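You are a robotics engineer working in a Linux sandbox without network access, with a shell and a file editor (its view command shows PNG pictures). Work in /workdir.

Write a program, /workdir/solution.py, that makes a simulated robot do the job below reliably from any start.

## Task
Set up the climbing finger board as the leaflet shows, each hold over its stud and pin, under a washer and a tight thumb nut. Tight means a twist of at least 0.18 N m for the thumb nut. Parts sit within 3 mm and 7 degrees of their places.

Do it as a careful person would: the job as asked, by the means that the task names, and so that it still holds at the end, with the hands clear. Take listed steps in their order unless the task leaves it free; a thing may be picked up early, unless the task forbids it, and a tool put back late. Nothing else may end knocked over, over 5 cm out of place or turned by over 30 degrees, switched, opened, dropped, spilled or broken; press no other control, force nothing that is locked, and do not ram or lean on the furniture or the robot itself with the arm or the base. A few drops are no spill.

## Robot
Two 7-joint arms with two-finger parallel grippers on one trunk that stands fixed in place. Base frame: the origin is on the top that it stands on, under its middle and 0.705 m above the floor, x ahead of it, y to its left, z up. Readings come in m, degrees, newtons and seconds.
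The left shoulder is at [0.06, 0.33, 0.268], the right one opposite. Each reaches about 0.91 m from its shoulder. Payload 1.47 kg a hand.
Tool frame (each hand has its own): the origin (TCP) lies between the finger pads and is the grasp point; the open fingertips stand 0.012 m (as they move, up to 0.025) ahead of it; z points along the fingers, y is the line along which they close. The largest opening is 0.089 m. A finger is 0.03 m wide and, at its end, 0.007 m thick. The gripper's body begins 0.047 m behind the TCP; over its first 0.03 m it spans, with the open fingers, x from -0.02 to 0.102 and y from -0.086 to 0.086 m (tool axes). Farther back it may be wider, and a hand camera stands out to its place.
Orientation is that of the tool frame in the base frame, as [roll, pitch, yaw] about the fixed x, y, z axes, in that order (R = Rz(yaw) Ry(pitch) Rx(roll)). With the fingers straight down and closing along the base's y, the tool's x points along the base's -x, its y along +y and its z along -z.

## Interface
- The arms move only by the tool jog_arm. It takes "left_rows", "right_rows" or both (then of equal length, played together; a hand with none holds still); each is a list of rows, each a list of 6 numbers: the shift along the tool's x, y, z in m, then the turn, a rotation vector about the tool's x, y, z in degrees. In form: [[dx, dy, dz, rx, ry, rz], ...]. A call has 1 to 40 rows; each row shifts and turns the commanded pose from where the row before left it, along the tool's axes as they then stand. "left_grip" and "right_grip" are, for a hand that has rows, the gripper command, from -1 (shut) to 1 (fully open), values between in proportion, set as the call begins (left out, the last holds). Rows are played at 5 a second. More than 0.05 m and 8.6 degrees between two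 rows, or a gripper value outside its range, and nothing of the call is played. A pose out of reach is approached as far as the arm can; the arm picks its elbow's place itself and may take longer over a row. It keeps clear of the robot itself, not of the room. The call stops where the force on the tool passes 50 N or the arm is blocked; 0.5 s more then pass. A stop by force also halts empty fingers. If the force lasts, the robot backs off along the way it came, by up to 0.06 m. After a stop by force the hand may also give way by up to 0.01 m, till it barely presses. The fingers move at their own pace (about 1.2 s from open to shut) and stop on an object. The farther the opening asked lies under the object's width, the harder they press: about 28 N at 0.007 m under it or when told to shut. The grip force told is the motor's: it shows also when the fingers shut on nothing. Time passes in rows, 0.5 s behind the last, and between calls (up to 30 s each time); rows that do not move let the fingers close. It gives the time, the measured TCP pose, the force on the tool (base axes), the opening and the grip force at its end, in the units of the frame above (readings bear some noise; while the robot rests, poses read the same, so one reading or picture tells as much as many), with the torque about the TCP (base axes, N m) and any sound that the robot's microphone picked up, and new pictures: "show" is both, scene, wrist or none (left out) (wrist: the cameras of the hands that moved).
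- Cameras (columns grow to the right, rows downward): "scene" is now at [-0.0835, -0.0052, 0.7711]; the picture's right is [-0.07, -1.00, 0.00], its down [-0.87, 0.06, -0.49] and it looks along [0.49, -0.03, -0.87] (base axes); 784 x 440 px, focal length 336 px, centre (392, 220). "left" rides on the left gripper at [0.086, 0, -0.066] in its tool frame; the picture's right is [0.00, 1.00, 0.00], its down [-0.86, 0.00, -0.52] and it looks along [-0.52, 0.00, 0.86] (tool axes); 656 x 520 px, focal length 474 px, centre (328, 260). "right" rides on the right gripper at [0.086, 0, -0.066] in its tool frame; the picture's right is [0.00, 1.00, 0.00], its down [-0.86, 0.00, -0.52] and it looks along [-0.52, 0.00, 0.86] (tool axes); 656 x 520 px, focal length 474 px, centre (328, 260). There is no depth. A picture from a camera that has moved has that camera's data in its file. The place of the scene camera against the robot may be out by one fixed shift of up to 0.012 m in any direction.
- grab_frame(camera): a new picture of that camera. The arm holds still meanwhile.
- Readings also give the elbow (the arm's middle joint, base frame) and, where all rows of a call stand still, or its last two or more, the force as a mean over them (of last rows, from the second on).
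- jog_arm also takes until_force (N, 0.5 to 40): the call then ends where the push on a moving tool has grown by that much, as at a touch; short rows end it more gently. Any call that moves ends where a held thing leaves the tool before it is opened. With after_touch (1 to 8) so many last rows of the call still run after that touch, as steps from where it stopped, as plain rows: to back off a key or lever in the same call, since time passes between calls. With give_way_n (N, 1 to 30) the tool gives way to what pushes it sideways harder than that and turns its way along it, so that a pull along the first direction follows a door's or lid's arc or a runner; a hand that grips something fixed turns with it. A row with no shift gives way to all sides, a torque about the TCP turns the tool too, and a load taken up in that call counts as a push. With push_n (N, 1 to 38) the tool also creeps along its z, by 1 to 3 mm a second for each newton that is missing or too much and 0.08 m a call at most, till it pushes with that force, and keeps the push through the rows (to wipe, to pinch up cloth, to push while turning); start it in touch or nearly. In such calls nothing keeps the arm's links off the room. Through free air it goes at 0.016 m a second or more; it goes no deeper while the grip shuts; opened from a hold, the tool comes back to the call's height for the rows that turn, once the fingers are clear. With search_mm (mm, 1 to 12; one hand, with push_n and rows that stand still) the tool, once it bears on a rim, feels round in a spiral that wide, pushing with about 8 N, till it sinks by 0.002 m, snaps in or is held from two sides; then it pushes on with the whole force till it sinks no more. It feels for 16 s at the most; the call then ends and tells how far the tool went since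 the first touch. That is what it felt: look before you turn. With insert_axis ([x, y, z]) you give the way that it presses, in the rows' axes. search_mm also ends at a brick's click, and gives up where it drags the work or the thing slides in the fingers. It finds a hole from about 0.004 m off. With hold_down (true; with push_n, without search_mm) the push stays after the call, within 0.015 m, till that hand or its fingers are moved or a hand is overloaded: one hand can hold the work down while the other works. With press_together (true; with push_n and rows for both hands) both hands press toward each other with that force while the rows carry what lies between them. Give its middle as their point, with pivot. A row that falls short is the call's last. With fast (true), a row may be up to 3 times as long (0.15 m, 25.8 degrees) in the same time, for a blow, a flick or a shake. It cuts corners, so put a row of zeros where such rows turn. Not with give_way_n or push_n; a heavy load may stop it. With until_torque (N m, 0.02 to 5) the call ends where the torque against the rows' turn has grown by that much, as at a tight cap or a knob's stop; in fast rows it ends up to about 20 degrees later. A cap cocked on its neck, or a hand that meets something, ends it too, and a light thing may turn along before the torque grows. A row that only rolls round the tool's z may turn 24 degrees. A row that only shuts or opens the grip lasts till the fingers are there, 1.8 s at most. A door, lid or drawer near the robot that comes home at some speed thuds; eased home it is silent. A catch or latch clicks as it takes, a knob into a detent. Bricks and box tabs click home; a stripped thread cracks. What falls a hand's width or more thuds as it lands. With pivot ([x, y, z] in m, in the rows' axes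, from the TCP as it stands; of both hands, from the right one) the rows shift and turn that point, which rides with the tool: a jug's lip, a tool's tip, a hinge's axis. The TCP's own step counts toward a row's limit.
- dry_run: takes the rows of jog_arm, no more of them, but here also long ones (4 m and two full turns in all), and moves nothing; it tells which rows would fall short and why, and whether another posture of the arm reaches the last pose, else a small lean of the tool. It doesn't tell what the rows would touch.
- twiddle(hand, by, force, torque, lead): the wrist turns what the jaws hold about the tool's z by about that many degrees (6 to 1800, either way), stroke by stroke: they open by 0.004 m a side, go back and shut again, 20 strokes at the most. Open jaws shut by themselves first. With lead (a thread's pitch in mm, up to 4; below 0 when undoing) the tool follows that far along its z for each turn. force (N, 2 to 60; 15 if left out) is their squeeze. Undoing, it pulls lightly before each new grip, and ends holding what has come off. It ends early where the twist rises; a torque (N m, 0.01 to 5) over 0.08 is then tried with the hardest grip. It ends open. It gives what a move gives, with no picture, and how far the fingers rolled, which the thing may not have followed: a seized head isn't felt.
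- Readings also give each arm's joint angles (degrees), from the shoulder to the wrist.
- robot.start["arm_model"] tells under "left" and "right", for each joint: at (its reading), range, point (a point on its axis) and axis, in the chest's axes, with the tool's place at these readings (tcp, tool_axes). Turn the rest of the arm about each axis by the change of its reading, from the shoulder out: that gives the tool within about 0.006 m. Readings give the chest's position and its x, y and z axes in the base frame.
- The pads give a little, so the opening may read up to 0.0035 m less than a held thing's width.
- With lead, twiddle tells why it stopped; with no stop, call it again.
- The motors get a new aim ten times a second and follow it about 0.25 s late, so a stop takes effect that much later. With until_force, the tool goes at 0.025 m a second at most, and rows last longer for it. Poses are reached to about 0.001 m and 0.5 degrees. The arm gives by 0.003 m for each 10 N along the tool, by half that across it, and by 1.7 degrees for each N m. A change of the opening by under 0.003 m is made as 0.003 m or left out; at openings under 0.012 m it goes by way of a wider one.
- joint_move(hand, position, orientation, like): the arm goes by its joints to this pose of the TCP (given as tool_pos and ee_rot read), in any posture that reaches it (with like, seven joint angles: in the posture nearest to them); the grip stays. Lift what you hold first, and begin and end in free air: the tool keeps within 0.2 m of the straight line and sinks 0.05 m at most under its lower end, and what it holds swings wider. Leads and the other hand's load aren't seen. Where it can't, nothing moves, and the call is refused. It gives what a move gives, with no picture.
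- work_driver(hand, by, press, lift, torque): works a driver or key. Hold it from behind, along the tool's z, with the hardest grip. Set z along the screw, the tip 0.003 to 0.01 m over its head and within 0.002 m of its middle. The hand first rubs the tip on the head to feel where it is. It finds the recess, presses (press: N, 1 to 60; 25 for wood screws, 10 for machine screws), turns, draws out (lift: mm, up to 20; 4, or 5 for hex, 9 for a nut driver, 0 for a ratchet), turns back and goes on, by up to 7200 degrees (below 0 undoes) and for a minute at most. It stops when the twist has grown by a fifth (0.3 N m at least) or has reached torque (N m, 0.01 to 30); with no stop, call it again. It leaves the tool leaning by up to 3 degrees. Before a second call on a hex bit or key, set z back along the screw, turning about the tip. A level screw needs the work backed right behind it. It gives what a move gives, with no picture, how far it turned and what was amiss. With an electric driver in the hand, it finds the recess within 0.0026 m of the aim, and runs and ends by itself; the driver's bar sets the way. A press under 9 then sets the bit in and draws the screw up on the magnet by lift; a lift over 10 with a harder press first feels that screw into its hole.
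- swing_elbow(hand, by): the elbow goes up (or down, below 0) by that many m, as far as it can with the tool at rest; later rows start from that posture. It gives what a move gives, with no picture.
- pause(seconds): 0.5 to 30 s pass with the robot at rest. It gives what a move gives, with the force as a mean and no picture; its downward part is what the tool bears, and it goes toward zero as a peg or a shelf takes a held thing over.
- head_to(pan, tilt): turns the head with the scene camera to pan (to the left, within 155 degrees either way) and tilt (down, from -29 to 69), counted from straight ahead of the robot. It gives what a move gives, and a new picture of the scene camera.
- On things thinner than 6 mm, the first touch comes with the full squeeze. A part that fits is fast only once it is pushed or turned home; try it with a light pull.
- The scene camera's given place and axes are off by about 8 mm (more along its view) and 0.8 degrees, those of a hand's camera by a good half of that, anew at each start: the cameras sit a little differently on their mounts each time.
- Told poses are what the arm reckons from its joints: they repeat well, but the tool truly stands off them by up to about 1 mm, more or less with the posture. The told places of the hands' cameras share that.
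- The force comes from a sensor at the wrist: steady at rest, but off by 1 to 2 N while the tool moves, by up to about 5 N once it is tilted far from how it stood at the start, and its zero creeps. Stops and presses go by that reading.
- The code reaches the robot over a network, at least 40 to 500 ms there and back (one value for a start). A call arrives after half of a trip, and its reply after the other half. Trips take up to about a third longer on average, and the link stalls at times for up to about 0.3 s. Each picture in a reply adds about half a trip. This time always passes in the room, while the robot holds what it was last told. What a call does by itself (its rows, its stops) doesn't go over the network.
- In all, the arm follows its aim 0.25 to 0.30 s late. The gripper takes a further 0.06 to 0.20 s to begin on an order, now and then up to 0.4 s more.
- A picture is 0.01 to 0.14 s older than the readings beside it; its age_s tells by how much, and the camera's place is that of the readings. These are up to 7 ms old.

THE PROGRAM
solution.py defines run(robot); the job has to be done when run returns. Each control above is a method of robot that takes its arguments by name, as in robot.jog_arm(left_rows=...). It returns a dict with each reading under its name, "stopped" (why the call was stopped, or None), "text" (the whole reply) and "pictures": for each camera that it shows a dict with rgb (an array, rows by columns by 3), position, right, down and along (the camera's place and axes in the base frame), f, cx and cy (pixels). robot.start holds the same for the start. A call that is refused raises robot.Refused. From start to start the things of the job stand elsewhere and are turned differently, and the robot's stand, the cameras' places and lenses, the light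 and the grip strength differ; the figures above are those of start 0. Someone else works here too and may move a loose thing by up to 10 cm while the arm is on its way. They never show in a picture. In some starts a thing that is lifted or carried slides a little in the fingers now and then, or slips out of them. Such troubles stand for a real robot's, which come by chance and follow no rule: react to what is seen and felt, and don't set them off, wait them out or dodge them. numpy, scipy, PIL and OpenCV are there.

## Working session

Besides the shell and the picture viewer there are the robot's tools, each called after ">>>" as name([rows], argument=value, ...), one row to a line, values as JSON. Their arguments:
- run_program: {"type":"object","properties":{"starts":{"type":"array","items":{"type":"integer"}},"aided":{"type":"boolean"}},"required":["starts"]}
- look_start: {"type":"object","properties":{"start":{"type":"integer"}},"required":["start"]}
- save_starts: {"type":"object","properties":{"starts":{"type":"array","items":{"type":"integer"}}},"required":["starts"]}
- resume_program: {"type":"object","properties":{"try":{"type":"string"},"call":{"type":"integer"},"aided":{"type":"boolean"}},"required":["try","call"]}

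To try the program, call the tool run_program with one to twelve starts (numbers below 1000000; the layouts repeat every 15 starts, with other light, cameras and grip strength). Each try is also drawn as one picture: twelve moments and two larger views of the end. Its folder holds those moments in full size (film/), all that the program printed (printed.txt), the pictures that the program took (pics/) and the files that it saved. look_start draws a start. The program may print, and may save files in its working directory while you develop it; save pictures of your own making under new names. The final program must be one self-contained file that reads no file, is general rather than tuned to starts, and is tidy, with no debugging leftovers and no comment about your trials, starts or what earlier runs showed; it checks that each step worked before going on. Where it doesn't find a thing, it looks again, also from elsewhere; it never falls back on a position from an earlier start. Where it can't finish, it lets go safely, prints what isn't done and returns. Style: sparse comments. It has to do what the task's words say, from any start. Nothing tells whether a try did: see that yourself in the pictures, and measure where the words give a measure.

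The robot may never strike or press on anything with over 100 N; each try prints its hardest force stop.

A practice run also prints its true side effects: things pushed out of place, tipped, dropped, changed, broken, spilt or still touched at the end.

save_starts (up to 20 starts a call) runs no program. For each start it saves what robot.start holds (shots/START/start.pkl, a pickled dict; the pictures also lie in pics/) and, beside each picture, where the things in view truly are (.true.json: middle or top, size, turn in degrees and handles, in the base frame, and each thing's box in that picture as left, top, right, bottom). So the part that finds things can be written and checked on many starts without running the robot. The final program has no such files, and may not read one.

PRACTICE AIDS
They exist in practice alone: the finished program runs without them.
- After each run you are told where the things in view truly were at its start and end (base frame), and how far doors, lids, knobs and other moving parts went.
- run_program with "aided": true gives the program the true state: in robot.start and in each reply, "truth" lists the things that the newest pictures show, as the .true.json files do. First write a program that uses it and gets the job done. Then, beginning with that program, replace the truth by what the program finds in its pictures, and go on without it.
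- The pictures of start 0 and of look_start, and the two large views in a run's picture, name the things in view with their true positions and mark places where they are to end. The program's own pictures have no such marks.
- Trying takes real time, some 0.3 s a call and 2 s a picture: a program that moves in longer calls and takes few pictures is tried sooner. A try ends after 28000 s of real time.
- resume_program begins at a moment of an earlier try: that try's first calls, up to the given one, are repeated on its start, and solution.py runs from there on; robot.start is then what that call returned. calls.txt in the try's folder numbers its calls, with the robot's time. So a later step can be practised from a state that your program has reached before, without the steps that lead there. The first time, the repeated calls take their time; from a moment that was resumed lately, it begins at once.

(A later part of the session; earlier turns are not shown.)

```bash
cd /workdir && cat src/g_arm.py
```

```text
# ---------------------------------------------------------------- moving an arm

STILL = [0.0] * 6
MARGIN = 3 * MM
SELF_MARGIN = 10 * MM
FINE_WRIST = np.arange(-171.0, 172, 0.75)


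def grip_for(opening):
    return float(np.clip(2 * opening / FULL_OPENING - 1, -1, 1))


class Arm:
    def __init__(self, robot, hand, room):
        self.robot, self.hand, self.room = robot, hand, room
        self.kin = Kinematics(hand, robot.start)
        room.feet += [Solid(piece, flat_pose(*self.kin.shoulder[:2], 0)) for piece in ARM_FOOT]
        self.other = None
        self.mount, self.calibrated = MOUNT, False
        self.load, self.grip = None, None    # the part in the fingers and its pose in the tool's frame
        self.asked = FULL_OPENING
        self.refused = []    # postures that the robot would not go to
        self.chance = np.random.default_rng(0)
        self.read(robot.start)

    def read(self, reply):
        get = lambda name: np.array(reply[f"{self.hand}_{name}"], float)
        self.tcp = pose(Rotation.from_euler("xyz", get("ee_rot"), degrees=True).as_matrix(), get("tool_pos"))
        self.q, self.force, self.torque = get("joint angles"), get("wrist_force"), get("ft_torque")
        self.opening = float(get("grip_width"))
        self.text, self.stopped = reply["text"], reply["stopped"]

    def call(self, control, **arguments):
        try:
            reply = getattr(self.robot, control)(**arguments)
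        except self.robot.Refused as refusal:
            raise Refusal(f"{control} was refused: {refusal}")
        self.read(reply)
        if self.load and self.opening < self.asked + 1.5 * MM:
            part, self.load = self.load, None
            part.move(shifted(self.tcp @ self.grip, -UP * max((self.tcp @ self.grip)[2, 3] - BOARD_TOP, 0)))
            part.doubted = True
            raise Trouble(f"the {part.shape.name} slipped out of the fingers")
        return reply

    def look(self):
        return View(self.robot.grab_frame(camera=self.hand)["pictures"][self.hand], self)

    def rows(self, start, end, step):
        spin = rotvec(start[:3, :3].T @ end[:3, :3])
        n = int(max(distance(start, end) / step, np.degrees(np.linalg.norm(spin)) / 8)) + 1
        shift = (end[:3, 3] - start[:3, 3]) / n
        axes = start[:3, :3] @ Rotation.from_rotvec(np.outer(np.arange(n) / n, spin)).as_matrix()
        return [np.r_[R.T @ shift, np.degrees(spin) / n].tolist() for R in axes]

    def hemmed_in(self):
        """Whether the arm reaches over the leaflet with its first joint near the limit, where its elbow sinks."""
        upper = self.kin.link <= 3
        gaps = self.room.leaflet_gap(self.kin.balls(self.q[None])[0, upper]) - self.kin.radius[upper]
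        return self.q[0] > self.kin.limits[0, 1] - 15 and gaps.min() < 0.06

    def jog(self, *poses, **options):
        """Straight moves through the poses. Returns whether they ran to their end."""
        if not poses or not self.hemmed_in():
            return self.play(poses, **options)
        for T in poses:
            for left in range(int(distance(self.tcp, T) / 0.014) + 1, 0, -1):
                if self.q[0] < self.kin.limits[0, 1] - 0.7:
                    self.call("swing_elbow", hand=self.hand, by=0.03)
                way = np.r_[T[:3, 3] - self.tcp[:3, 3], rotvec(T[:3, :3] @ self.tcp[:3, :3].T)]
                if not self.play([nudged(self.tcp, way / left)], **options):
                    return False
                note('hemmed', self.q, 'gap %.1f' % (self.gaps(self.q[None], True)[0] * 1e3), 'z %.1f' % (self.tcp[2, 3] * 1e3))  #D
        return True

    def play(self, poses, step=0.03, opening=None, rest=0, **options):
        rows, last = [], self.tcp
        for T in poses:
            rows += self.rows(last, T, step)
            last = T
        rows += [STILL] * rest
        if opening is not None:
            self.asked, options[f"{self.hand}_grip"] = opening, grip_for(opening)
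        for k in range(0, len(rows), 40):
            self.call("jog_arm", **{f"{self.hand}_rows": rows[k:k + 40]}, **options)
            if self.stopped:
                break
        return not self.stopped and distance(self.tcp, last) < 6 * MM and turn_between(self.tcp, last) < 3

    def must_jog(self, *poses, **options):
        if not self.jog(*poses, **options):
            raise Trouble(f"the {self.hand} arm fell short: {self.stopped}")

    def set_opening(self, opening):
        self.jog(opening=opening, rest=1)

    def fence(self):
        """Keeps the first joint out of the range in which the shoulder's housing would graze the leaflet."""
        kin, angles = self.kin, np.arange(*self.kin.limits[0])
        balls = kin.balls(np.outer(angles, np.eye(7)[0]))[:, kin.link <= 1]
        grazing = angles[(self.room.clearance(balls) - kin.radius[kin.link <= 1]).min(1) < 0.013]
        kin.limits[0] = (grazing[grazing < self.q[0]].max(initial=kin.limits[0, 0]),
                         grazing[grazing > self.q[0]].min(initial=kin.limits[0, 1]))

    def gaps(self, Q, low=False):
        """The least clearance of each posture. The arm stays above all parts, unless it is to work low."""
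        kin, room = self.kin, self.room
        B, r, link = kin.balls(Q), kin.radius, kin.link
        far, hand = link >= 3, link == 7
        if low:
            arm = far & ~hand
            near = np.minimum(B[:, arm, 2], room.gap(B[:, arm], room.slabs + room.things(self.load), 0.09))
            gap = np.minimum((near - r[arm]).min(1), (room.clearance(B[:, ~hand]) - r[~hand]).min(1))
        else:
            arm, lowest = far, (B[:, far, 2] - r[far]).min(1)
            if self.load:
                p, R = kin.frames(Q)
                lowest = np.minimum(lowest, p[:, 7, 2] + (R[:, 7, 2] @ apply(self.grip, self.load.shape.points).T).min(1))
            gap = np.minimum(0.012 + 3 * (lowest - PARTS_HEIGHT), (room.clearance(B) - r).min(1))
        gap = np.minimum(gap, (room.headroom(B[:, arm]) - r[arm]).min(1) + 0.02)
        outer = link >= 4
        gap = np.minimum(gap, B[:, outer, 0].min(1) + 0.2)
        column = to_segment(B[:, outer], kin.shoulder * [1, 1, 0], kin.shoulder) - 0.055
        gap = np.minimum(gap, (column - r[outer]).min(1) - SELF_MARGIN)
        for near, away in ((link <= 2, link >= 5), (link == 3, hand)):
            apart = np.linalg.norm(B[:, near, None][:, ::2] - B[:, None, away][:, :, ::2], axis=-1)
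            gap = np.minimum(gap, (apart - r[near, None][::2] - r[away][::2]).min((1, 2)) - SELF_MARGIN)
        theirs = cKDTree(self.other.kin.balls(self.other.q[None])[0])
        apart = theirs.query(B[:, link >= 2], distance_upper_bound=0.25)[0]
        return np.minimum(gap, (apart - r[link >= 2] - 0.07).min(1))

    def strain(self, Q, gap):
        """How much a posture is to be avoided."""
        wrist = np.maximum(25 - np.abs(Q[..., 5]), 0) + np.maximum(-Q[..., 5], 0) + np.maximum(Q[..., 5] - 130, 0)
        return (np.maximum(0.022 - gap, 0) * 150 + np.maximum(0.036 - gap, 0) * 20 + wrist * 0.02
                + np.maximum(25 - self.kin.slack(Q), 0) * 0.05 + np.maximum(np.abs(Q[..., 1]) - 70, 0) * 0.02)

    def trace(self, Q, goals, low=True, steps=4):
        """Where straight moves through the goals lead from each of the postures, and the worst strain on the way."""
        cost = np.zeros(len(Q))
        for goal in goals:
            path = self.kin.follow(Q, goal, steps)
            gap = self.gaps(path.reshape(-1, 7), low).reshape(path.shape[:2])
            reached = np.linalg.norm(self.kin.frames(path[:, -1])[0][:, 7] - goal[:3, 3], axis=1) < MM
            ok = reached & (gap.min(1) >= MARGIN) & (self.kin.slack(path).min(1) > 1)
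            strain = self.strain(path, gap).max(1) + np.abs(np.diff(path, axis=1)).max((1, 2)) * 0.01
            cost = np.maximum(cost, np.where(ok, strain, np.inf))
            Q = path[:, -1]
        return Q, cost

    def barred(self, Q):
        return np.any([np.abs(Q - q).max(1) < 14 for q in self.refused], 0)

    def rated(self, Q, low=False):
        gap = self.gaps(Q, low)
        return np.where((gap < MARGIN) | (self.kin.slack(Q) < 1) | self.barred(Q), np.inf, self.strain(Q, gap))

    def best_posture(self, T, then=()):
        """The easiest posture at T from which the straight moves `then` stay clear, and its cost."""
        way = lambda Q: np.linalg.norm(Q - self.q, axis=1) * 0.004
        Q = self.kin.postures(T)
        if 0 < len(Q) < 120:
            Q = self.kin.postures(T, FINE_WRIST)
        if not len(Q):
            return None, np.inf
        cost = self.rated(Q)
        keep = np.argsort(cost + way(Q))[:24]
        Q, cost = Q[keep], cost[keep]
        if then and cost[0] < np.inf:
            cost = np.maximum(cost, self.trace(Q, then)[1])
            ends = self.kin.postures(then[-1], FINE_WRIST) if cost.min() > 2.5 else []
            if len(ends):
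                ends = ends[np.argsort(self.rated(ends, True))[:12]]
                starts, back = self.trace(ends, [*then[-2::-1], T], steps=8)
                back = np.max([back, self.rated(starts), self.rated(ends, True)], 0)
                Q, cost = np.vstack([Q, starts]), np.r_[cost, back]
        k = (cost + way(Q)).argmin()
        return Q[k], (cost + way(Q))[k]

    def route(self, goal):
        """Joint-space waypoints to the goal: the straight way if it is free, else one from two growing trees."""
        ends = self.gaps(np.array([self.q, goal]))

        def free(a, b):
            Q = np.linspace(a, b, int(np.abs(b - a).max() / 3) + 2)
            need = np.full(len(Q), 0.02)
            for end, gap in zip((self.q, goal), ends):
                need = np.minimum(need, gap - MM + np.abs(Q - end).max(1) * 0.0004)
            return np.all(self.gaps(Q) >= need) and not np.any(self.barred(Q) & (np.abs(Q - self.q).max(1) > 28))

        def lifted(q, by):
            return self.kin.follow(q[None], shifted(self.kin.tool(q), UP * by), 3)[0, -1]

        ways = ([[goal]] + [[lifted((self.q + goal) / 2, by), goal] for by in (0.03, 0.07)]
                + [[lifted(self.q, by), lifted(goal, by), goal] for by in (0.04, 0.09, 0.15)])
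        for way in ways:
            if self.kin.slack(np.array(way)).min() > 0.9 and all(map(free, [self.q] + way, way)):
                return way
        trees = [([self.q], [-1]), ([goal], [-1])]
        low, high = self.kin.limits.T + [[15], [-15]]

        def grow(tree, target, reach):
            k = np.linalg.norm(np.array(tree[0]) - target, axis=1).argmin()
            step = target - tree[0][k]
            new = tree[0][k] + step * min(1, reach / (np.abs(step).max() + 1e-9))
            if not free(tree[0][k], new):
                return None
            tree[0].append(new)
            tree[1].append(k)
            return new

        def branch(tree):
            k, nodes = len(tree[0]) - 1, []
            while k >= 0:
                nodes.append(tree[0][k])
                k = tree[1][k]
            return nodes

        for n in range(600):
            middle = self.q + (goal - self.q) * self.chance.random()
            middle[1] *= self.chance.random()
            sample = np.clip(middle + self.chance.normal(size=7) * (10 + n / 8), low, high)
            new = grow(trees[n % 2], sample, 50)
            if new is not None and grow(trees[1 - n % 2], new, 400) is not None:
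                nodes = branch(trees[0])[::-1] + branch(trees[1])[1:]
                way, k = [], 0
                while k < len(nodes) - 1:
                    k = next(j for j in range(len(nodes) - 1, k, -1) if j == k + 1 or free(nodes[k], nodes[j]))
                    way.append(nodes[k])
                return way
        raise Trouble(f"no free way for the {self.hand} arm")

    def legs(self, a, b):
        """Splits a joint move so that the tool stays near the straight line in each piece."""
        p = self.kin.frames(np.linspace(a, b, 15))[0][:, 7]
        astray = to_segment(p, p[0], p[-1] + 1e-9).max() > 0.1 or p[:, 2].min() < min(p[0, 2], p[-1, 2]) - 0.03
        if astray or np.abs(b - a).max() > 150:
            return self.legs(a, (a + b) / 2) + self.legs((a + b) / 2, b)
        return [b]

    def joint_leg(self, a, b, splits=2):
        T = self.kin.tool(b)
        angles = Rotation.from_matrix(T[:3, :3]).as_euler("xyz", degrees=True)
        try:
            self.call("joint_move", hand=self.hand, position=T[:3, 3].tolist(), orientation=angles.tolist(),
                      like=b.tolist())
        except Refusal:
            note('refused leg', splits, self.q, b, show(T), 'gap %.1f' % (self.gaps(b[None])[0] * 1e3))  #D
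            if not splits:
                self.refused.append(b)
                raise
            self.joint_leg(a, (a + b) / 2, splits - 1)
            return self.joint_leg((a + b) / 2, b, splits - 1)
        if self.stopped or np.abs(self.q - b).max() > 30:
            raise Trouble(f"the {self.hand} arm left its way: {self.stopped}")

    def travel(self, goal):
        last = self.q
        for waypoint in self.route(goal):
            for q in self.legs(last, waypoint):
                self.joint_leg(last, q)
                last = q

    def go(self, T, then=()):
        """Goes to T above the parts, straight if that leaves the arm well placed for the moves `then`."""
        q, cost = self.best_posture(T, then)
        path = self.kin.follow(self.q[None], T, 16)[0]
        gap = self.gaps(path)
        smooth = np.abs(np.diff(path, axis=0)).max() < 14 and self.kin.slack(path).min() > 20
        if smooth and gap.min() > min(gap[0], gap[-1], 0.02) - MM and gap[-1] >= MARGIN:
            strain = max(self.strain(path[-1], gap[-1]), self.trace(path[-1:], then)[1][0])
            if strain < cost + 0.2 and distance(self.kin.tool(path[-1]), T) < MM:
                return self.must_jog(T, step=0.025 if self.load else 0.045)
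        for _ in range(3):
            if not np.isfinite(cost):
                break
            try:
                return self.travel(q)
            except Refusal:
                q, cost = self.best_posture(T, then)
        raise Trouble(f"no posture of the {self.hand} arm reaches {np.round(T[:3, 3], 3)}")

    def raised(self, T, load=None, grip=None):
        """T lifted until the hand, and a part in it, are above all other parts."""
        hand = self.kin.link == 7
        lowest = (apply(T, self.kin.centre[hand])[:, 2] - self.kin.radius[hand]).min()
        if load:
            lowest = min(lowest, apply(T @ grip, load.shape.points)[:, 2].min())
        return shifted(T, UP * max(PARTS_HEIGHT + 0.008 - lowest, 0))

    def rise(self):
        T = self.raised(self.tcp, self.load, self.grip)
        if distance(T, self.tcp) > MM:
            self.must_jog(T, step=0.02)

    def viewpoint(self, target, reach, bearing, slant, roll):
        """Tool pose from which the camera, `slant` off the plumb line toward the bearing, looks at the target."""
        sight = swing(UP, turn(2, bearing) @ turn(1, slant) @ UP) @ hand_down(roll)
        camera = pose(sight @ turn(2, 90) @ turn(0, -7), target - reach * sight[:, 2])
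        return camera @ inv(self.mount)

    def observe(self, target, reach, stations, rolls=range(0, 360, 30)):
        """A picture of the target from the easiest of the stations (bearing, slant), or None."""
        options = [self.viewpoint(target, reach, *station, roll) for station in stations for roll in rolls]
        options.sort(key=lambda T: turn_between(T, self.tcp) + 300 * distance(T, self.tcp))
        best, least, found = None, np.inf, 0
        for T in options:
            cost = self.best_posture(T)[1]
            found += np.isfinite(cost)
            if cost < least:
                best, least = T, cost
            if least < 0.5 or found >= 6 and least < 2.5:
                break
        if best is None:
            return None
        self.go(best)
        return self.look()

    def park(self):
        """Out of the other arm's way, high over the side of the bench."""
        side = np.sign(self.kin.shoulder[1])
        place = self.kin.shoulder + (0.36, 0.18 * side, 0.1)
        if np.linalg.norm(self.tcp[:3, 3] - place) > 0.02:
            self.rise()
            yaw = heading(self.tcp[:, 0])
            self.go(min((pose(hand_down(yaw + more), place) for more in (0, 60, -60, 120, -120, 180)),
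                        key=lambda T: self.best_posture(T)[1]))
```

```bash
cd /workdir && cat src/h_survey.py src/i_plan.py
```

```text
# ---------------------------------------------------------------- getting to know the bench

STOCK = {**{shape: 1 for shape in [*RUNGS.values(), *HOLDS.values()]}, WASHER: 4, NUT: 4, PEG: 3}
PLAN_MIDDLE, PLAN_SCALE = (0.134, 0.0443), 0.314    # the panel "from above" on the leaflet's face
LEAFLET_FACE = pose(turn(0, 59.8), (0, 0, 0.0055))
PEG_SEAT = 6 * MM
NUT_START = 7.5 * MM    # a nut rests this far over its seat until it is turned


def around(slant, first=0, count=8):
    return [(first + 360 * k / count, slant) for k in range(count)]


def paper_share(views, leaflet):
    """How white the worse of the two side margins of a leaflet in that place would be."""
    shares = []
    for side in (-1, 1):
        margin = apply(leaflet @ LEAFLET_FACE, [(side * x, y, 0) for x in (0.19, 0.2) for y in np.arange(0.01, 0.25, 0.01)])
        seen = [view.sample(view.likeness("white"), view.project(margin))[view.shows(view.project(margin))]
                for view in views]
        shares.append(np.concatenate(seen + [np.zeros(8)]).mean())
    return min(shares)


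def read_plan(view, leaflet):
    """The steps as (shape, pose on the board) that the leaflet's last panel shows, or None."""
    face = leaflet @ LEAFLET_FACE @ flat_pose(*PLAN_MIDDLE, 0)
    shifts = np.array([(x, y, 0) for x in range(-6, 7) for y in range(-6, 7)]) * MM

    def sampled(image, points):
        drawn = np.array(points) * MM * PLAN_SCALE
        return view.sample(image, view.project(apply(face, drawn + shifts[:, None]))).mean(1)

    rings = [circle(18, 12, (x, y, 0)) for x, y, _ in STUDS]
    coloured = np.max([view.likeness(colour) for colour in HOLDS], 0)
    pegs = np.array([sampled(view.likeness("purple"), circle(6, 4, (x, y, 0))) for x, y in PEG_HOLES])
    k = (sum(sampled(coloured, ring) for ring in rings) + np.sort(pegs, 0)[-3:].sum(0)).argmax()
    pegs, paper = pegs[:, k], sampled(view.smooth, [(x, y, 0) for x in (-185, 185) for y in (-50, 50)])[k]
    tints = np.float32([[sampled(view.smooth, ring)[k] / paper for ring in rings]])
    off_hue = np.abs(wrapped(cv2.cvtColor(tints, cv2.COLOR_RGB2HSV)[0, :, :1] - [COLOURS[c][0] for c in HOLDS]))
    colours = [list(HOLDS)[i] for i in off_hue.argmin(1)]
    if len(set(colours)) < 4 or off_hue.min(1).max() > 30 or np.sort(pegs)[-3] < np.sort(pegs)[-4] + 0.2:
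        return None
    light = [sampled(view.smooth.mean(2), [(x, y, 0) for x in (-12, 0, 12)])[k] for y in DOWEL_ROWS]
    on_board = lambda x, y, z, yaw=0: flat_pose(x * MM, y * MM, z, yaw)
    washer_level = BOARD_TOP + HOLDS["red"].height
    return ([(shape, on_board(0, DOWEL_ROWS[i], BOARD_TOP)) for shape, i in zip(RUNGS.values(), np.argsort(light))]
            + [(HOLDS[colour], on_board(x, y, BOARD_TOP, yaw)) for colour, (x, y, yaw) in zip(colours, STUDS)]
            + [(WASHER, on_board(x, y, washer_level)) for x, y, _ in STUDS]
            + [(NUT, on_board(x, y, washer_level + WASHER.height)) for x, y, _ in STUDS]
            + [(PEG, on_board(*PEG_HOLES[i], PEG_SEAT)) for i in sorted(np.argsort(pegs)[-3:])])


class Bench:
    """Finds the board, the leaflet and the parts, and keeps track of them."""

    def __init__(self, robot):
        self.room = Room()
        self.arms = [Arm(robot, hand, self.room) for hand in ("right", "left")]
        self.arms[0].other, self.arms[1].other = self.arms[::-1]
        self.steps = None
        self.board_doubted = False

    def nearest_arm(self, point):
        return min(self.arms, key=lambda arm: np.linalg.norm(arm.kin.shoulder[:2] - point[:2]))

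    def seek_board(self):
        for arm in self.arms:
            side = np.sign(arm.kin.shoulder[1])
            for x, y in ((0.42, 0.03), (0.42, 0.25), (0.62, 0.1), (0.25, 0.1), (0.45, -0.18), (0.62, 0.35)):
                view = arm.observe(np.array([x, y * side, 0]), 0.5, [(0, 0), (90 * side, 15), (180, 15)])
                board = find_board(view) if view else None
                if board is not None:
                    return arm, flat_pose(*board[:2, 3], 0, heading(board[:, 0]))
            arm.park()
        raise Trouble("the finger board was not found")

    def seek_leaflet(self, arm, board):
        """Looks across the board to each of its sides; returns the pictures and the leaflet's pose."""
        for side in (90, 0, 180, -90):
            way, views = heading(board[:, 0]) + side, []
            target = board[:3, 3] + turn(2, way) @ (0.2, 0, 0.1)
            for slant, aside in ((35, 0), (25, -35), (25, 35)):
                views += filter(None, [arm.observe(target, 0.5, [(way + 180 + aside, slant)])])
                fits = find_panels(LEAFLET, views, 6) if len(views) > 1 else []
                fits = [f for f in fits if apply(inv(f.pose), views[0].eye)[1] < 0 and paper_share(views, f.pose) > 0.5]
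                found = max(fits, key=lambda f: f.score * f.seen, default=None)
                if found and found.score > 0.5:
                    return views, found.pose
        raise Trouble("the leaflet was not found")

    def calibrate(self, arm):
        """Finds the camera's true mount, and with it the board's place, from pictures of the peg holes."""
        board = self.room.board
        target, yaw = apply(board, (0, -0.04, BOARD_TOP)), heading(board[:, 0])
        views = []
        for reach, bearing, slant, roll in ((0.26, 0, 0, -90), (0.22, -90, 35, -90), (0.22, 0, 35, 0), (0.24, 90, 20, 90),
                                            (0.22, 180, 35, 180), (0.24, -90, 20, 135), (0.24, 45, 25, -135),
                                            (0.24, 135, 25, -45), (0.3, 0, 0, 45)):
            stations = [(yaw + bearing + more, slant) for more in (0, 20, -20)]
            views += filter(None, [arm.observe(target, reach, stations, [yaw + roll + more for more in (0, 20, -20)])])
            if len(views) >= 6:
                arm.mount = MOUNT
                starts = [T for T in map(find_board, views[:3]) if T is not None]
                start = flat_pose(*np.mean(starts, 0)[:2, 3], 0, heading(starts[0][:, 0])) if starts else board
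                found = fit(BOARD, start, views, (8, 8, 0.7, 0.03, 0.03, 2), reaches=(22, 16, 10, 6, 4, 2.5, 2, 2),
                            calibrate=True)
                if found.holes > 0.8:
                    arm.calibrated = True
                    return self.room.set_board(found.pose)
        raise Trouble(f"the {arm.hand} camera could not be calibrated")

    def read_leaflet(self, arm):
        leaflet = self.room.leaflet
        target = apply(leaflet @ LEAFLET_FACE, (*PLAN_MIDDLE, 0))
        facing = heading(-leaflet[:, 1])
        for reach, aside, slant in ((0.26, 0, 45), (0.22, -25, 40), (0.3, 25, 40), (0.2, 0, 35)):
            view = arm.observe(target, reach, [(facing + aside + more, slant) for more in (0, -15, 15)])
            self.steps = view and read_plan(view, fit(LEAFLET, leaflet, [view], (3, 3, 1, 0.3, 0.3, 0.5)).pose)
            if self.steps:
                return
        raise Trouble("the leaflet could not be read")

    def survey(self):
        for arm in self.arms:
            arm.must_jog(shifted(arm.tcp, UP * max(0.36 - arm.tcp[2, 3], 0)), opening=FULL_OPENING)
        self.arms[1].park()
        first, board = self.seek_board()
        self.room.set_board(board)
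        views, self.room.leaflet = self.seek_leaflet(first, board)
        for arm in (first, first.other):
            arm.other.park()
            self.calibrate(arm)
            if arm is first:
                self.room.leaflet = fit(LEAFLET, self.room.leaflet, views, (8, 8, 0.3, 0.01, 0.01, 2)).pose
                self.read_leaflet(arm)
                for each in self.arms:
                    each.fence()
            self.survey_side(arm)

    def survey_side(self, arm):
        """Looks over the bench at the end of the board that is nearer to this arm."""
        board = self.room.board
        side = np.sign((arm.kin.shoulder - arm.other.kin.shoulder) @ board[:3, 0])
        yaw, views = heading(board[:, 0]), []
        for x, y, bearing in ((0.17, -0.1, -90), (0.17, 0.1, -45), (0.36, 0.1, 90), (0.36, -0.13, 180), (0.32, -0.02, 0)):
            target = apply(board, (side * x, y, 0))
            stations = [(yaw + 90 - side * (90 - bearing) + more, 15) for more in (0, 40, -40)]
            view = arm.observe(target, 0.38, stations) or arm.observe(target, 0.38, around(30))
            views += filter(None, [view])
        for found in find_panels(MAT, views)[:1]:
            trays = [fit(TRAY, found.pose @ flat_pose(0, 0, 0, turned), views, (3, 3, 1, 0.1, 0.1, 1), reaches=(3, 2))
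                     for turned in (0, 180)]
            tray = max(trays, key=lambda f: f.holes)
            if found.score > 0.4:
                self.room.add_tray(*((TRAY, tray.pose) if tray.holes > 0.4 else (MAT, found.pose)))
        self.refresh(views)

    def follow_board(self, views, reaches=(16, 10, 6, 4, 2.5, 2), start=None):
        """Updates the place of the board, which lies loose and creeps as it is worked on."""
        start = self.room.board if start is None else start
        start = flat_pose(*start[:2, 3], 0, heading(start[:, 0]))
        found = fit(Assembly(self.room), start, views, (4, 4, 0.7, 0.05, 0.05, 1.5), reaches=reaches)
        note('board', show(found.pose), 'sc %.2f seen %.2f' % (found.score, found.seen))  #D
        self.board_doubted = found.score < 0.45
        if not self.board_doubted:
            self.room.set_board(found.pose)

    def survey_board(self):
        """Pictures of the whole board, whose place is updated from them."""
        middle = apply(self.room.board, UP * BOARD_TOP)
        arm = self.nearest_arm(middle)
        self.take_turn(arm)
        views = self.views_of(arm, middle, 0.34)
        for start in [self.room.board] + [T for T in map(find_board, views) if T is not None]:
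            self.follow_board(views, (30, 20, 12, 8, 5, 3, 2), start)
            if not self.board_doubted:
                return views
        raise Lost("the finger board is no longer where it was")

    def refresh(self, views):
        """Updates the parts from new pictures. One that is not where it was stays on the list until it turns up."""
        for shape in STOCK:
            parts = [part for part in self.room.parts if part.shape is shape and part is not views[0].arm.load]
            for part in parts:
                showing = [view for view in views if view.sees(part.middle, 25)]
                if showing and not part.placed:
                    found = refit(shape, part.pose, showing, (3, 3, 2, 4, 4, 6), (8, 5, 3, 2))
                    part.doubted = not found.convincing
                    if found.convincing and len(showing) > 1:
                        part.move(self.room.settled(shape, found.pose))
            sure = [part for part in parts if not part.doubted]
            if len(sure) < STOCK[shape]:
                for found in find_parts(shape, views, [part.pose for part in sure]):
                    new = Part(shape, self.room.settled(shape, found.pose))
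                    if not self.room.bears(new):
                        continue
                    doubted = sorted((np.linalg.norm(p.middle - new.middle), k) for k, p in enumerate(self.room.parts)
                                     if p.shape is shape and p.doubted)
                    crowded = sum(p.shape is shape for p in self.room.parts) >= STOCK[shape]
                    if doubted and (crowded or doubted[0][0] < 0.11):
                        self.room.parts[doubted[0][1]].move(new.pose)
                        self.room.parts[doubted[0][1]].doubted = False
                    elif not crowded:
                        self.room.parts.append(new)

    def views_of(self, arm, point, reach):
        """Pictures of one place from three sides."""
        first = heading(arm.kin.shoulder - point)
        views = [arm.observe(point, reach, [(first + bearing + more, slant) for more in (0, 30, -30)])
                 for bearing, slant in ((0, 8), (-70, 25), (70, 25))]
        return list(filter(None, views))

    def look_around(self, point, reach=0.3):
        arm = self.nearest_arm(point)
        self.take_turn(arm)
        views = self.views_of(arm, point, reach)
        if len(views) > 1:
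            if self.room.on_board(point):
                self.follow_board(views)
            self.refresh(views)
        note('look_around', point, len(views), [(p.shape.name, p.middle * 1e3) for p in self.room.parts if p.doubted], len(self.room.parts))  #D

    def find_doubted(self):
        """Looks again for each part that was moved, let go or missed since the last time."""
        if self.board_doubted:
            self.survey_board()
        for part in self.room.parts:
            for reach in (0.27, 0.42):
                if part.doubted and part.sought is not part.pose:
                    self.look_around(part.middle, reach)
            part.sought = part.pose if part.doubted else None

    def loose(self, shape):
        return [part for part in self.room.parts if part.shape is shape and not part.placed and not part.doubted]

    def hunt(self, shape):
        """Looks for a part where such parts were last seen, and then all over the bench."""
        board = self.room.board
        lost = [part.middle * (1, 1, 0) for part in self.room.parts if part.shape is shape and part.doubted]
        home = apply(board, (-0.3 if shape in [*HOLDS.values(), *RUNGS.values()] else 0.3, 0, 0))
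        places = [apply(board, (x, y, 0)) for x in np.arange(-0.48, 0.5, 0.16) for y in (-0.17, 0.03, 0.2)]
        places = [p for p in places if self.room.clearance(p) > 0.03]
        places.sort(key=lambda p: min(np.linalg.norm(p - q) for q in lost + [home]))
        for point in lost + places:
            self.look_around(point)
            if self.loose(shape):
                return
        raise Lost(f"a {shape.name} is nowhere to be seen")

    def take_turn(self, arm):
        arm.other.park()
        arm.rise()
        if not arm.load and arm.opening < FULL_OPENING - 4 * MM:
            arm.set_opening(FULL_OPENING)


# ---------------------------------------------------------------- choosing a grasp

MOST_SLANT = 69    # of the tool against the plumb line


@dataclass(eq=False)
class Pinch:
    """A line through a part, in its own frame, along which the fingers can close."""
    centre: np.ndarray
    axes: np.ndarray    # of the tool, before it leans
    width: float
    depths: tuple    # how far past the line the fingertips may reach, in mm, best first
    cost: float = 0.0

    def tool(self, lean, aside, depth):
        return pose(self.axes @ turn(1, lean), self.centre) @ pose(p=(-aside * MM, 0, depth * MM - tip_reach(self.width)))


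@lru_cache(None)
def pinches(shape):
    middle = shape.middle
    if shape is WASHER:
        return [Pinch(middle, hand_down(yaw), 22 * MM, (4.5, 3, 1.4)) for yaw in range(0, 360, 30)]
    if shape is NUT:
        return ([Pinch(UP * 10 * MM, hand_down(yaw), 28.4 * MM, (6.5, 4.5, 3)) for yaw in range(15, 360, 30)]
                + [Pinch(middle, turn(0, side), shape.height, (7, 3), 1) for side in (90, -90)])
    if shape is PEG:
        return [Pinch(UP * z * MM, hand_down(yaw), 25 * MM, (10, 7, 4.5), cost)
                for yaw in range(0, 360, 30) for z, cost in ((56, 0), (63, 0.4), (46, 0.4))]
    if shape in RUNGS.values():
        depth = middle[2] / MM
        return [pinch for yaw in (0, 180) for x in (0, -12, 12, -24, 24, -36, 36) for pinch in (
            Pinch(middle + (x * MM, 0, 0), hand_down(yaw), 24 * MM, (depth - 3, depth / 2 - 1), abs(x) * 0.03),
            *(Pinch(middle + (x * MM, side * 9 * MM, 0), turn(0, -90 * side) @ hand_down(yaw), shape.height, (4,),
                    1 + abs(x) * 0.03) for side in (-1, 1)))]
    ring, found = shape.points[np.isclose(shape.points[:, 2], 8 * MM)], []
    for yaw in range(0, 360, 10):
        R = hand_down(yaw)
        a, b = (np.average(ring, 0, np.exp(side * ring @ R[:, 1] / (0.3 * MM))) for side in (1, -1))
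        width, skew = np.ptp(ring @ R[:, 1]), angle_between(a - b, R[:, 1])
        if skew < 9 and width < 76 * MM:
            found.append(Pinch((a + b) / 2 - UP * MM, R, width, (4.8, 3.2), skew * 0.08 + (width / MM - 50) * 0.03))
    return found


def approach(T):
    """The way by which the fingers leave a part without rubbing it."""
    return unit(UP - T[:3, 1] * T[2, 1])


@dataclass(eq=False)
class Plan:
    arm: Arm
    part: Part
    tool: np.ndarray    # in the part's frame
    width: float
    opening: float    # for the way down to the part
    goal: np.ndarray    # of the part
    release: float    # opening at the goal
    cost: float
    mounts: bool = False


def fingertips(T, width):
    return apply(T, block((-15, 15), (-width / 2 / MM - 6, width / 2 / MM + 6), (tip_reach(width) / MM,)))


def rounded(T, step):
    return np.round(np.r_[T[:3, :3].ravel() * 20, T[:3, 3] / step] + 0.13).astype(int).tobytes()


class Planner:
    """Looks for the easiest way for one arm to take a part from where it lies to one of several goals."""

    def __init__(self, room, arm, part):
        self.room, self.arm, self.part = room, arm, part
        self.tightness, self.strains, self.in_range = {}, {}, {}

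    def room_for(self, T, width, plays):
        """The cost of the tightness around the hand at T, and the opening to come or go with."""
        key = rounded(T, 0.3 * MM), width, plays
        if key in self.tightness:
            return self.tightness[key]
        tips, best = fingertips(T, width), (np.inf, None)
        clear = min(tips[:, 2].min(), self.room.gap(tips, self.room.slabs, 0.01).min()) > 0.4 * MM
        for k, play in enumerate(plays if clear else ()):
            opening = min(width + play * MM, FULL_OPENING)
            surface, things = self.room.hand_gaps(T, (width, opening), self.part)
            for by in (0.012, 0.025, 0.045) if min(surface, things) > 0.4 * MM else ():
                things = min(things, self.room.hand_gaps(shifted(T, approach(T) * by), (opening,), self.part)[1])
            cost = 0.3 * k + 0.4 * max(2 - surface / MM, 0) + 0.15 * max(4 - things / MM, 0)
            if surface > 0.4 * MM and things > 0.8 * MM and cost < best[0]:
                best = cost, opening
            if best[0] < 0.3 * (k + 1):
                break
        self.tightness[key] = best
        return best

    def strain(self, T, grip=None):
        """The cost of the arm's posture for coming straight down to T."""
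        key = rounded(T, 0.03)
        if key not in self.strains:
            above = self.arm.raised(T, None if grip is None else self.part, grip)
            self.strains[key] = self.arm.best_posture(above, [T])[1]
        return self.strains[key]

    def reachable(self, T):
        key = rounded(T, 0.015)
        if key not in self.in_range:
            self.in_range[key] = (angle_between(T[:3, 2], -UP) < MOST_SLANT
                                  and len(self.arm.kin.postures(shifted(T, UP * 0.04))) > 0)
        return self.in_range[key]

    def arrival(self, tool, width, goals):
        """The best of the goals, each given as (cost, pose), with its whole cost and the opening to leave with."""
        options = []
        for cost, goal in goals:
            T = goal @ tool
            if len(options) < 5 and self.reachable(T):
                tight, opening = self.room_for(T, width, (10, 6))
                if tight < np.inf and self.strain(T, inv(tool)) < np.inf:
                    options.append((cost + tight + self.strain(T, inv(tool)), goal, opening))
                    if options[-1][0] < cost + 0.8:
                        break
        return min(options, key=lambda option: option[0], default=(np.inf, None, None))

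    def search(self, goals_for, mounts=False, limit=np.inf):
        """goals_for(tool, width, start) lists the goals for a grasp of the part that lies at start."""
        shape, T = self.part.shape, self.part.pose
        if shape in (WASHER, PEG) and T[2, 2] < 0.99:
            T = T @ pose(turn(2, heading(T[2, :3])))
        candidates = []
        for start in [T, T @ shape.half_turn(0)][:1 + shape.reversible]:
            for pinch in pinches(shape):
                for lean in [*range(-180, 180, 10), 67]:
                    R = start[:3, :3] @ pinch.axes @ turn(1, lean)
                    slant, off_axis = angle_between(R[:, 2], -UP), angle_between(R[:, 2], -start[:3, 2])
                    if slant < MOST_SLANT and not (mounts and off_axis > MOST_SLANT) and abs(R[2, 1]) < 0.5:
                        failed = sum(turn_between(R, failure) < 25 for failure in self.part.failures)
                        cost = pinch.cost + 0.02 * (off_axis + slant) + 3 * abs(R[2, 1]) + 1.5 * failed
                        candidates.append((cost + 0.001 * turn_between(R, self.arm.tcp), start, pinch, lean))
        best, found = None, 0
        for cost, start, pinch, lean in sorted(candidates, key=lambda c: c[0]):
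            if cost + 0.6 + 0.15 * found > limit:
                break
            if not self.reachable(start @ pinch.tool(lean, 0, pinch.depths[0])):
                continue
            shifts = sorted((0.05 * abs(aside) + 0.2 * (pinch.depths[0] - depth), aside, depth)
                            for aside in (0, -5, 5, -10, 10) for depth in pinch.depths)
            tried = 0
            for extra, aside, depth in shifts:
                tool = pinch.tool(lean, aside, depth)
                if cost + extra + 0.6 > limit or tried > 2:
                    break
                tight, opening = self.room_for(start @ tool, pinch.width, (14, 9, 5))
                if cost + extra + tight + 0.6 >= limit:
                    continue
                total = cost + extra + tight + self.strain(start @ tool)
                if total + 0.3 >= limit:
                    break
                tried += 1
                more, goal, release = self.arrival(tool, pinch.width, goals_for(tool, pinch.width, start))
                found += more < np.inf
                if total + more < limit:
                    limit, back = total + more, inv(self.part.pose) @ start
                    best = Plan(self.arm, self.part, back @ tool, pinch.width, opening, goal @ inv(back), release,
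                                limit, mounts)
        return best

    def direct(self, target, limit=np.inf):
        """A plan that ends with the part at its place on the board; a washer is let go a little above it."""
        shape = self.part.shape
        target = shifted(self.room.board @ target, UP * NUT_START * (shape is NUT))

        def goals(tool, width, start):
            if not shape.round:
                return [(0, target @ flat_pose(0, 0, 0, yaw)) for yaw in (0, 180)[:1 + shape.reversible]]
            now, then = heading((start @ tool)[:, 1]), heading((target @ tool)[:, 1])
            drop = max(3.5 * MM - fingertips(tool, width)[:, 2].min(), 2 * MM) if shape is WASHER else 0
            return [(max(drop - 6 * MM, 0) * 300, target @ flat_pose(0, 0, drop, yaw - then))
                    for yaw in sorted(range(0, 360, 30), key=lambda yaw: abs(wrapped(yaw - now))) if drop < 10 * MM]

        return self.search(goals, True, limit)

    def spots(self, away_from, count=5):
        """Free places near the middle of the bench; on the board itself only for want of better."""
        room, shape = self.room, self.part.shape
        size = shape.size if shape is PEG else np.linalg.norm((shape.points - shape.middle)[:, :2], axis=1).max()
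        holes = apply(room.board, np.c_[PEG_HOLES, np.zeros(6)] * MM)[:, :2]
        steps, places = np.arange(-0.16, 0.161, 0.01), []
        for slab in room.slabs:
            grid = apply(inv(slab.back), [(x, y, slab.high) for x in steps for y in steps])
            places.append(grid[slab.beside(grid) < -size - 0.012])
        places = np.vstack(places)
        free = np.minimum(room.gap(places + UP * 5 * MM, room.things(self.part), 0.09), room.clearance(places) - 0.04)
        free = np.minimum(free, cKDTree(holes).query(places[:, :2])[0] - 0.005) - size
        cost = np.linalg.norm(places - room.board[:3, 3], axis=1) + 12 * np.maximum(0.04 - free, 0)
        cost[places[:, 2] > BOARD_TOP / 2] += np.inf if shape is PEG or away_from is not None else 0.3
        cost[free < 0.006] = np.inf
        if away_from is not None:
            cost[np.linalg.norm(places - away_from, axis=1) < 0.13] = np.inf
        spots = []
        while len(spots) < count and cost.min() < np.inf:
            spots.append(places[cost.argmin()])
            cost[np.linalg.norm(places - spots[-1], axis=1) < 0.08] = np.inf
        return spots

    def resting_goals(self, tilts, away_from=None):
        """A lister of goals on free spots, with the part's axis at one of the tilts, given as (cost, degrees)."""
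        shape, spots = self.part.shape, self.spots(away_from)

        def goals(tool, width, start):
            axis, found = start[:3, 2], []
            toward = axis if axis[2] > -0.9 else -(start @ tool)[:3, 2] + 0.05 * (start @ tool)[:3, 0]
            for cost, tilt in tilts:
                R = swing(axis, turn(2, heading(toward)) @ turn(1, tilt) @ UP) @ start[:3, :3]
                lift = 0.5 * MM - ((shape.points - shape.middle) @ R[2]).min()
                if angle_between(R @ tool[:3, 2], -UP) < MOST_SLANT:
                    found += [(cost + 0.2 * k, pose(turn(2, yaw) @ R, spot + UP * lift) @ pose(p=-shape.middle))
                              for k, spot in enumerate(spots) for yaw in (0, 45, -45, 90, -90, 135, -135, 180)]
            return found

        return goals

    def aside(self, tilts, away_from=None, limit=np.inf):
        """A plan that sets the part down on a free spot, for a better grasp or to be out of the way."""
        return self.search(self.resting_goals(tilts, away_from), False, limit)

    def unload(self):
        """A plan that sets down the part that the arm holds."""
        arm, tool = self.arm, inv(self.arm.grip)
        for tilts in (righting_tilts(self.part.shape), [(0, 90)]):
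            goals = self.resting_goals(tilts)(tool, arm.opening, arm.tcp @ arm.grip)
            cost, goal, release = self.arrival(tool, arm.opening, goals)
            if goal is not None:
                return Plan(arm, self.part, tool, arm.opening, release, goal, release, cost)
        return None


def righting_tilts(shape):
    """Tilts from which a part that is let go comes to stand upright, each with its cost."""
    return [(0, 0)] if shape is PEG else [(0, 0), (1, 15), (2, 25)] + [(3, 35), (4, 45)] * (shape is not NUT)
```

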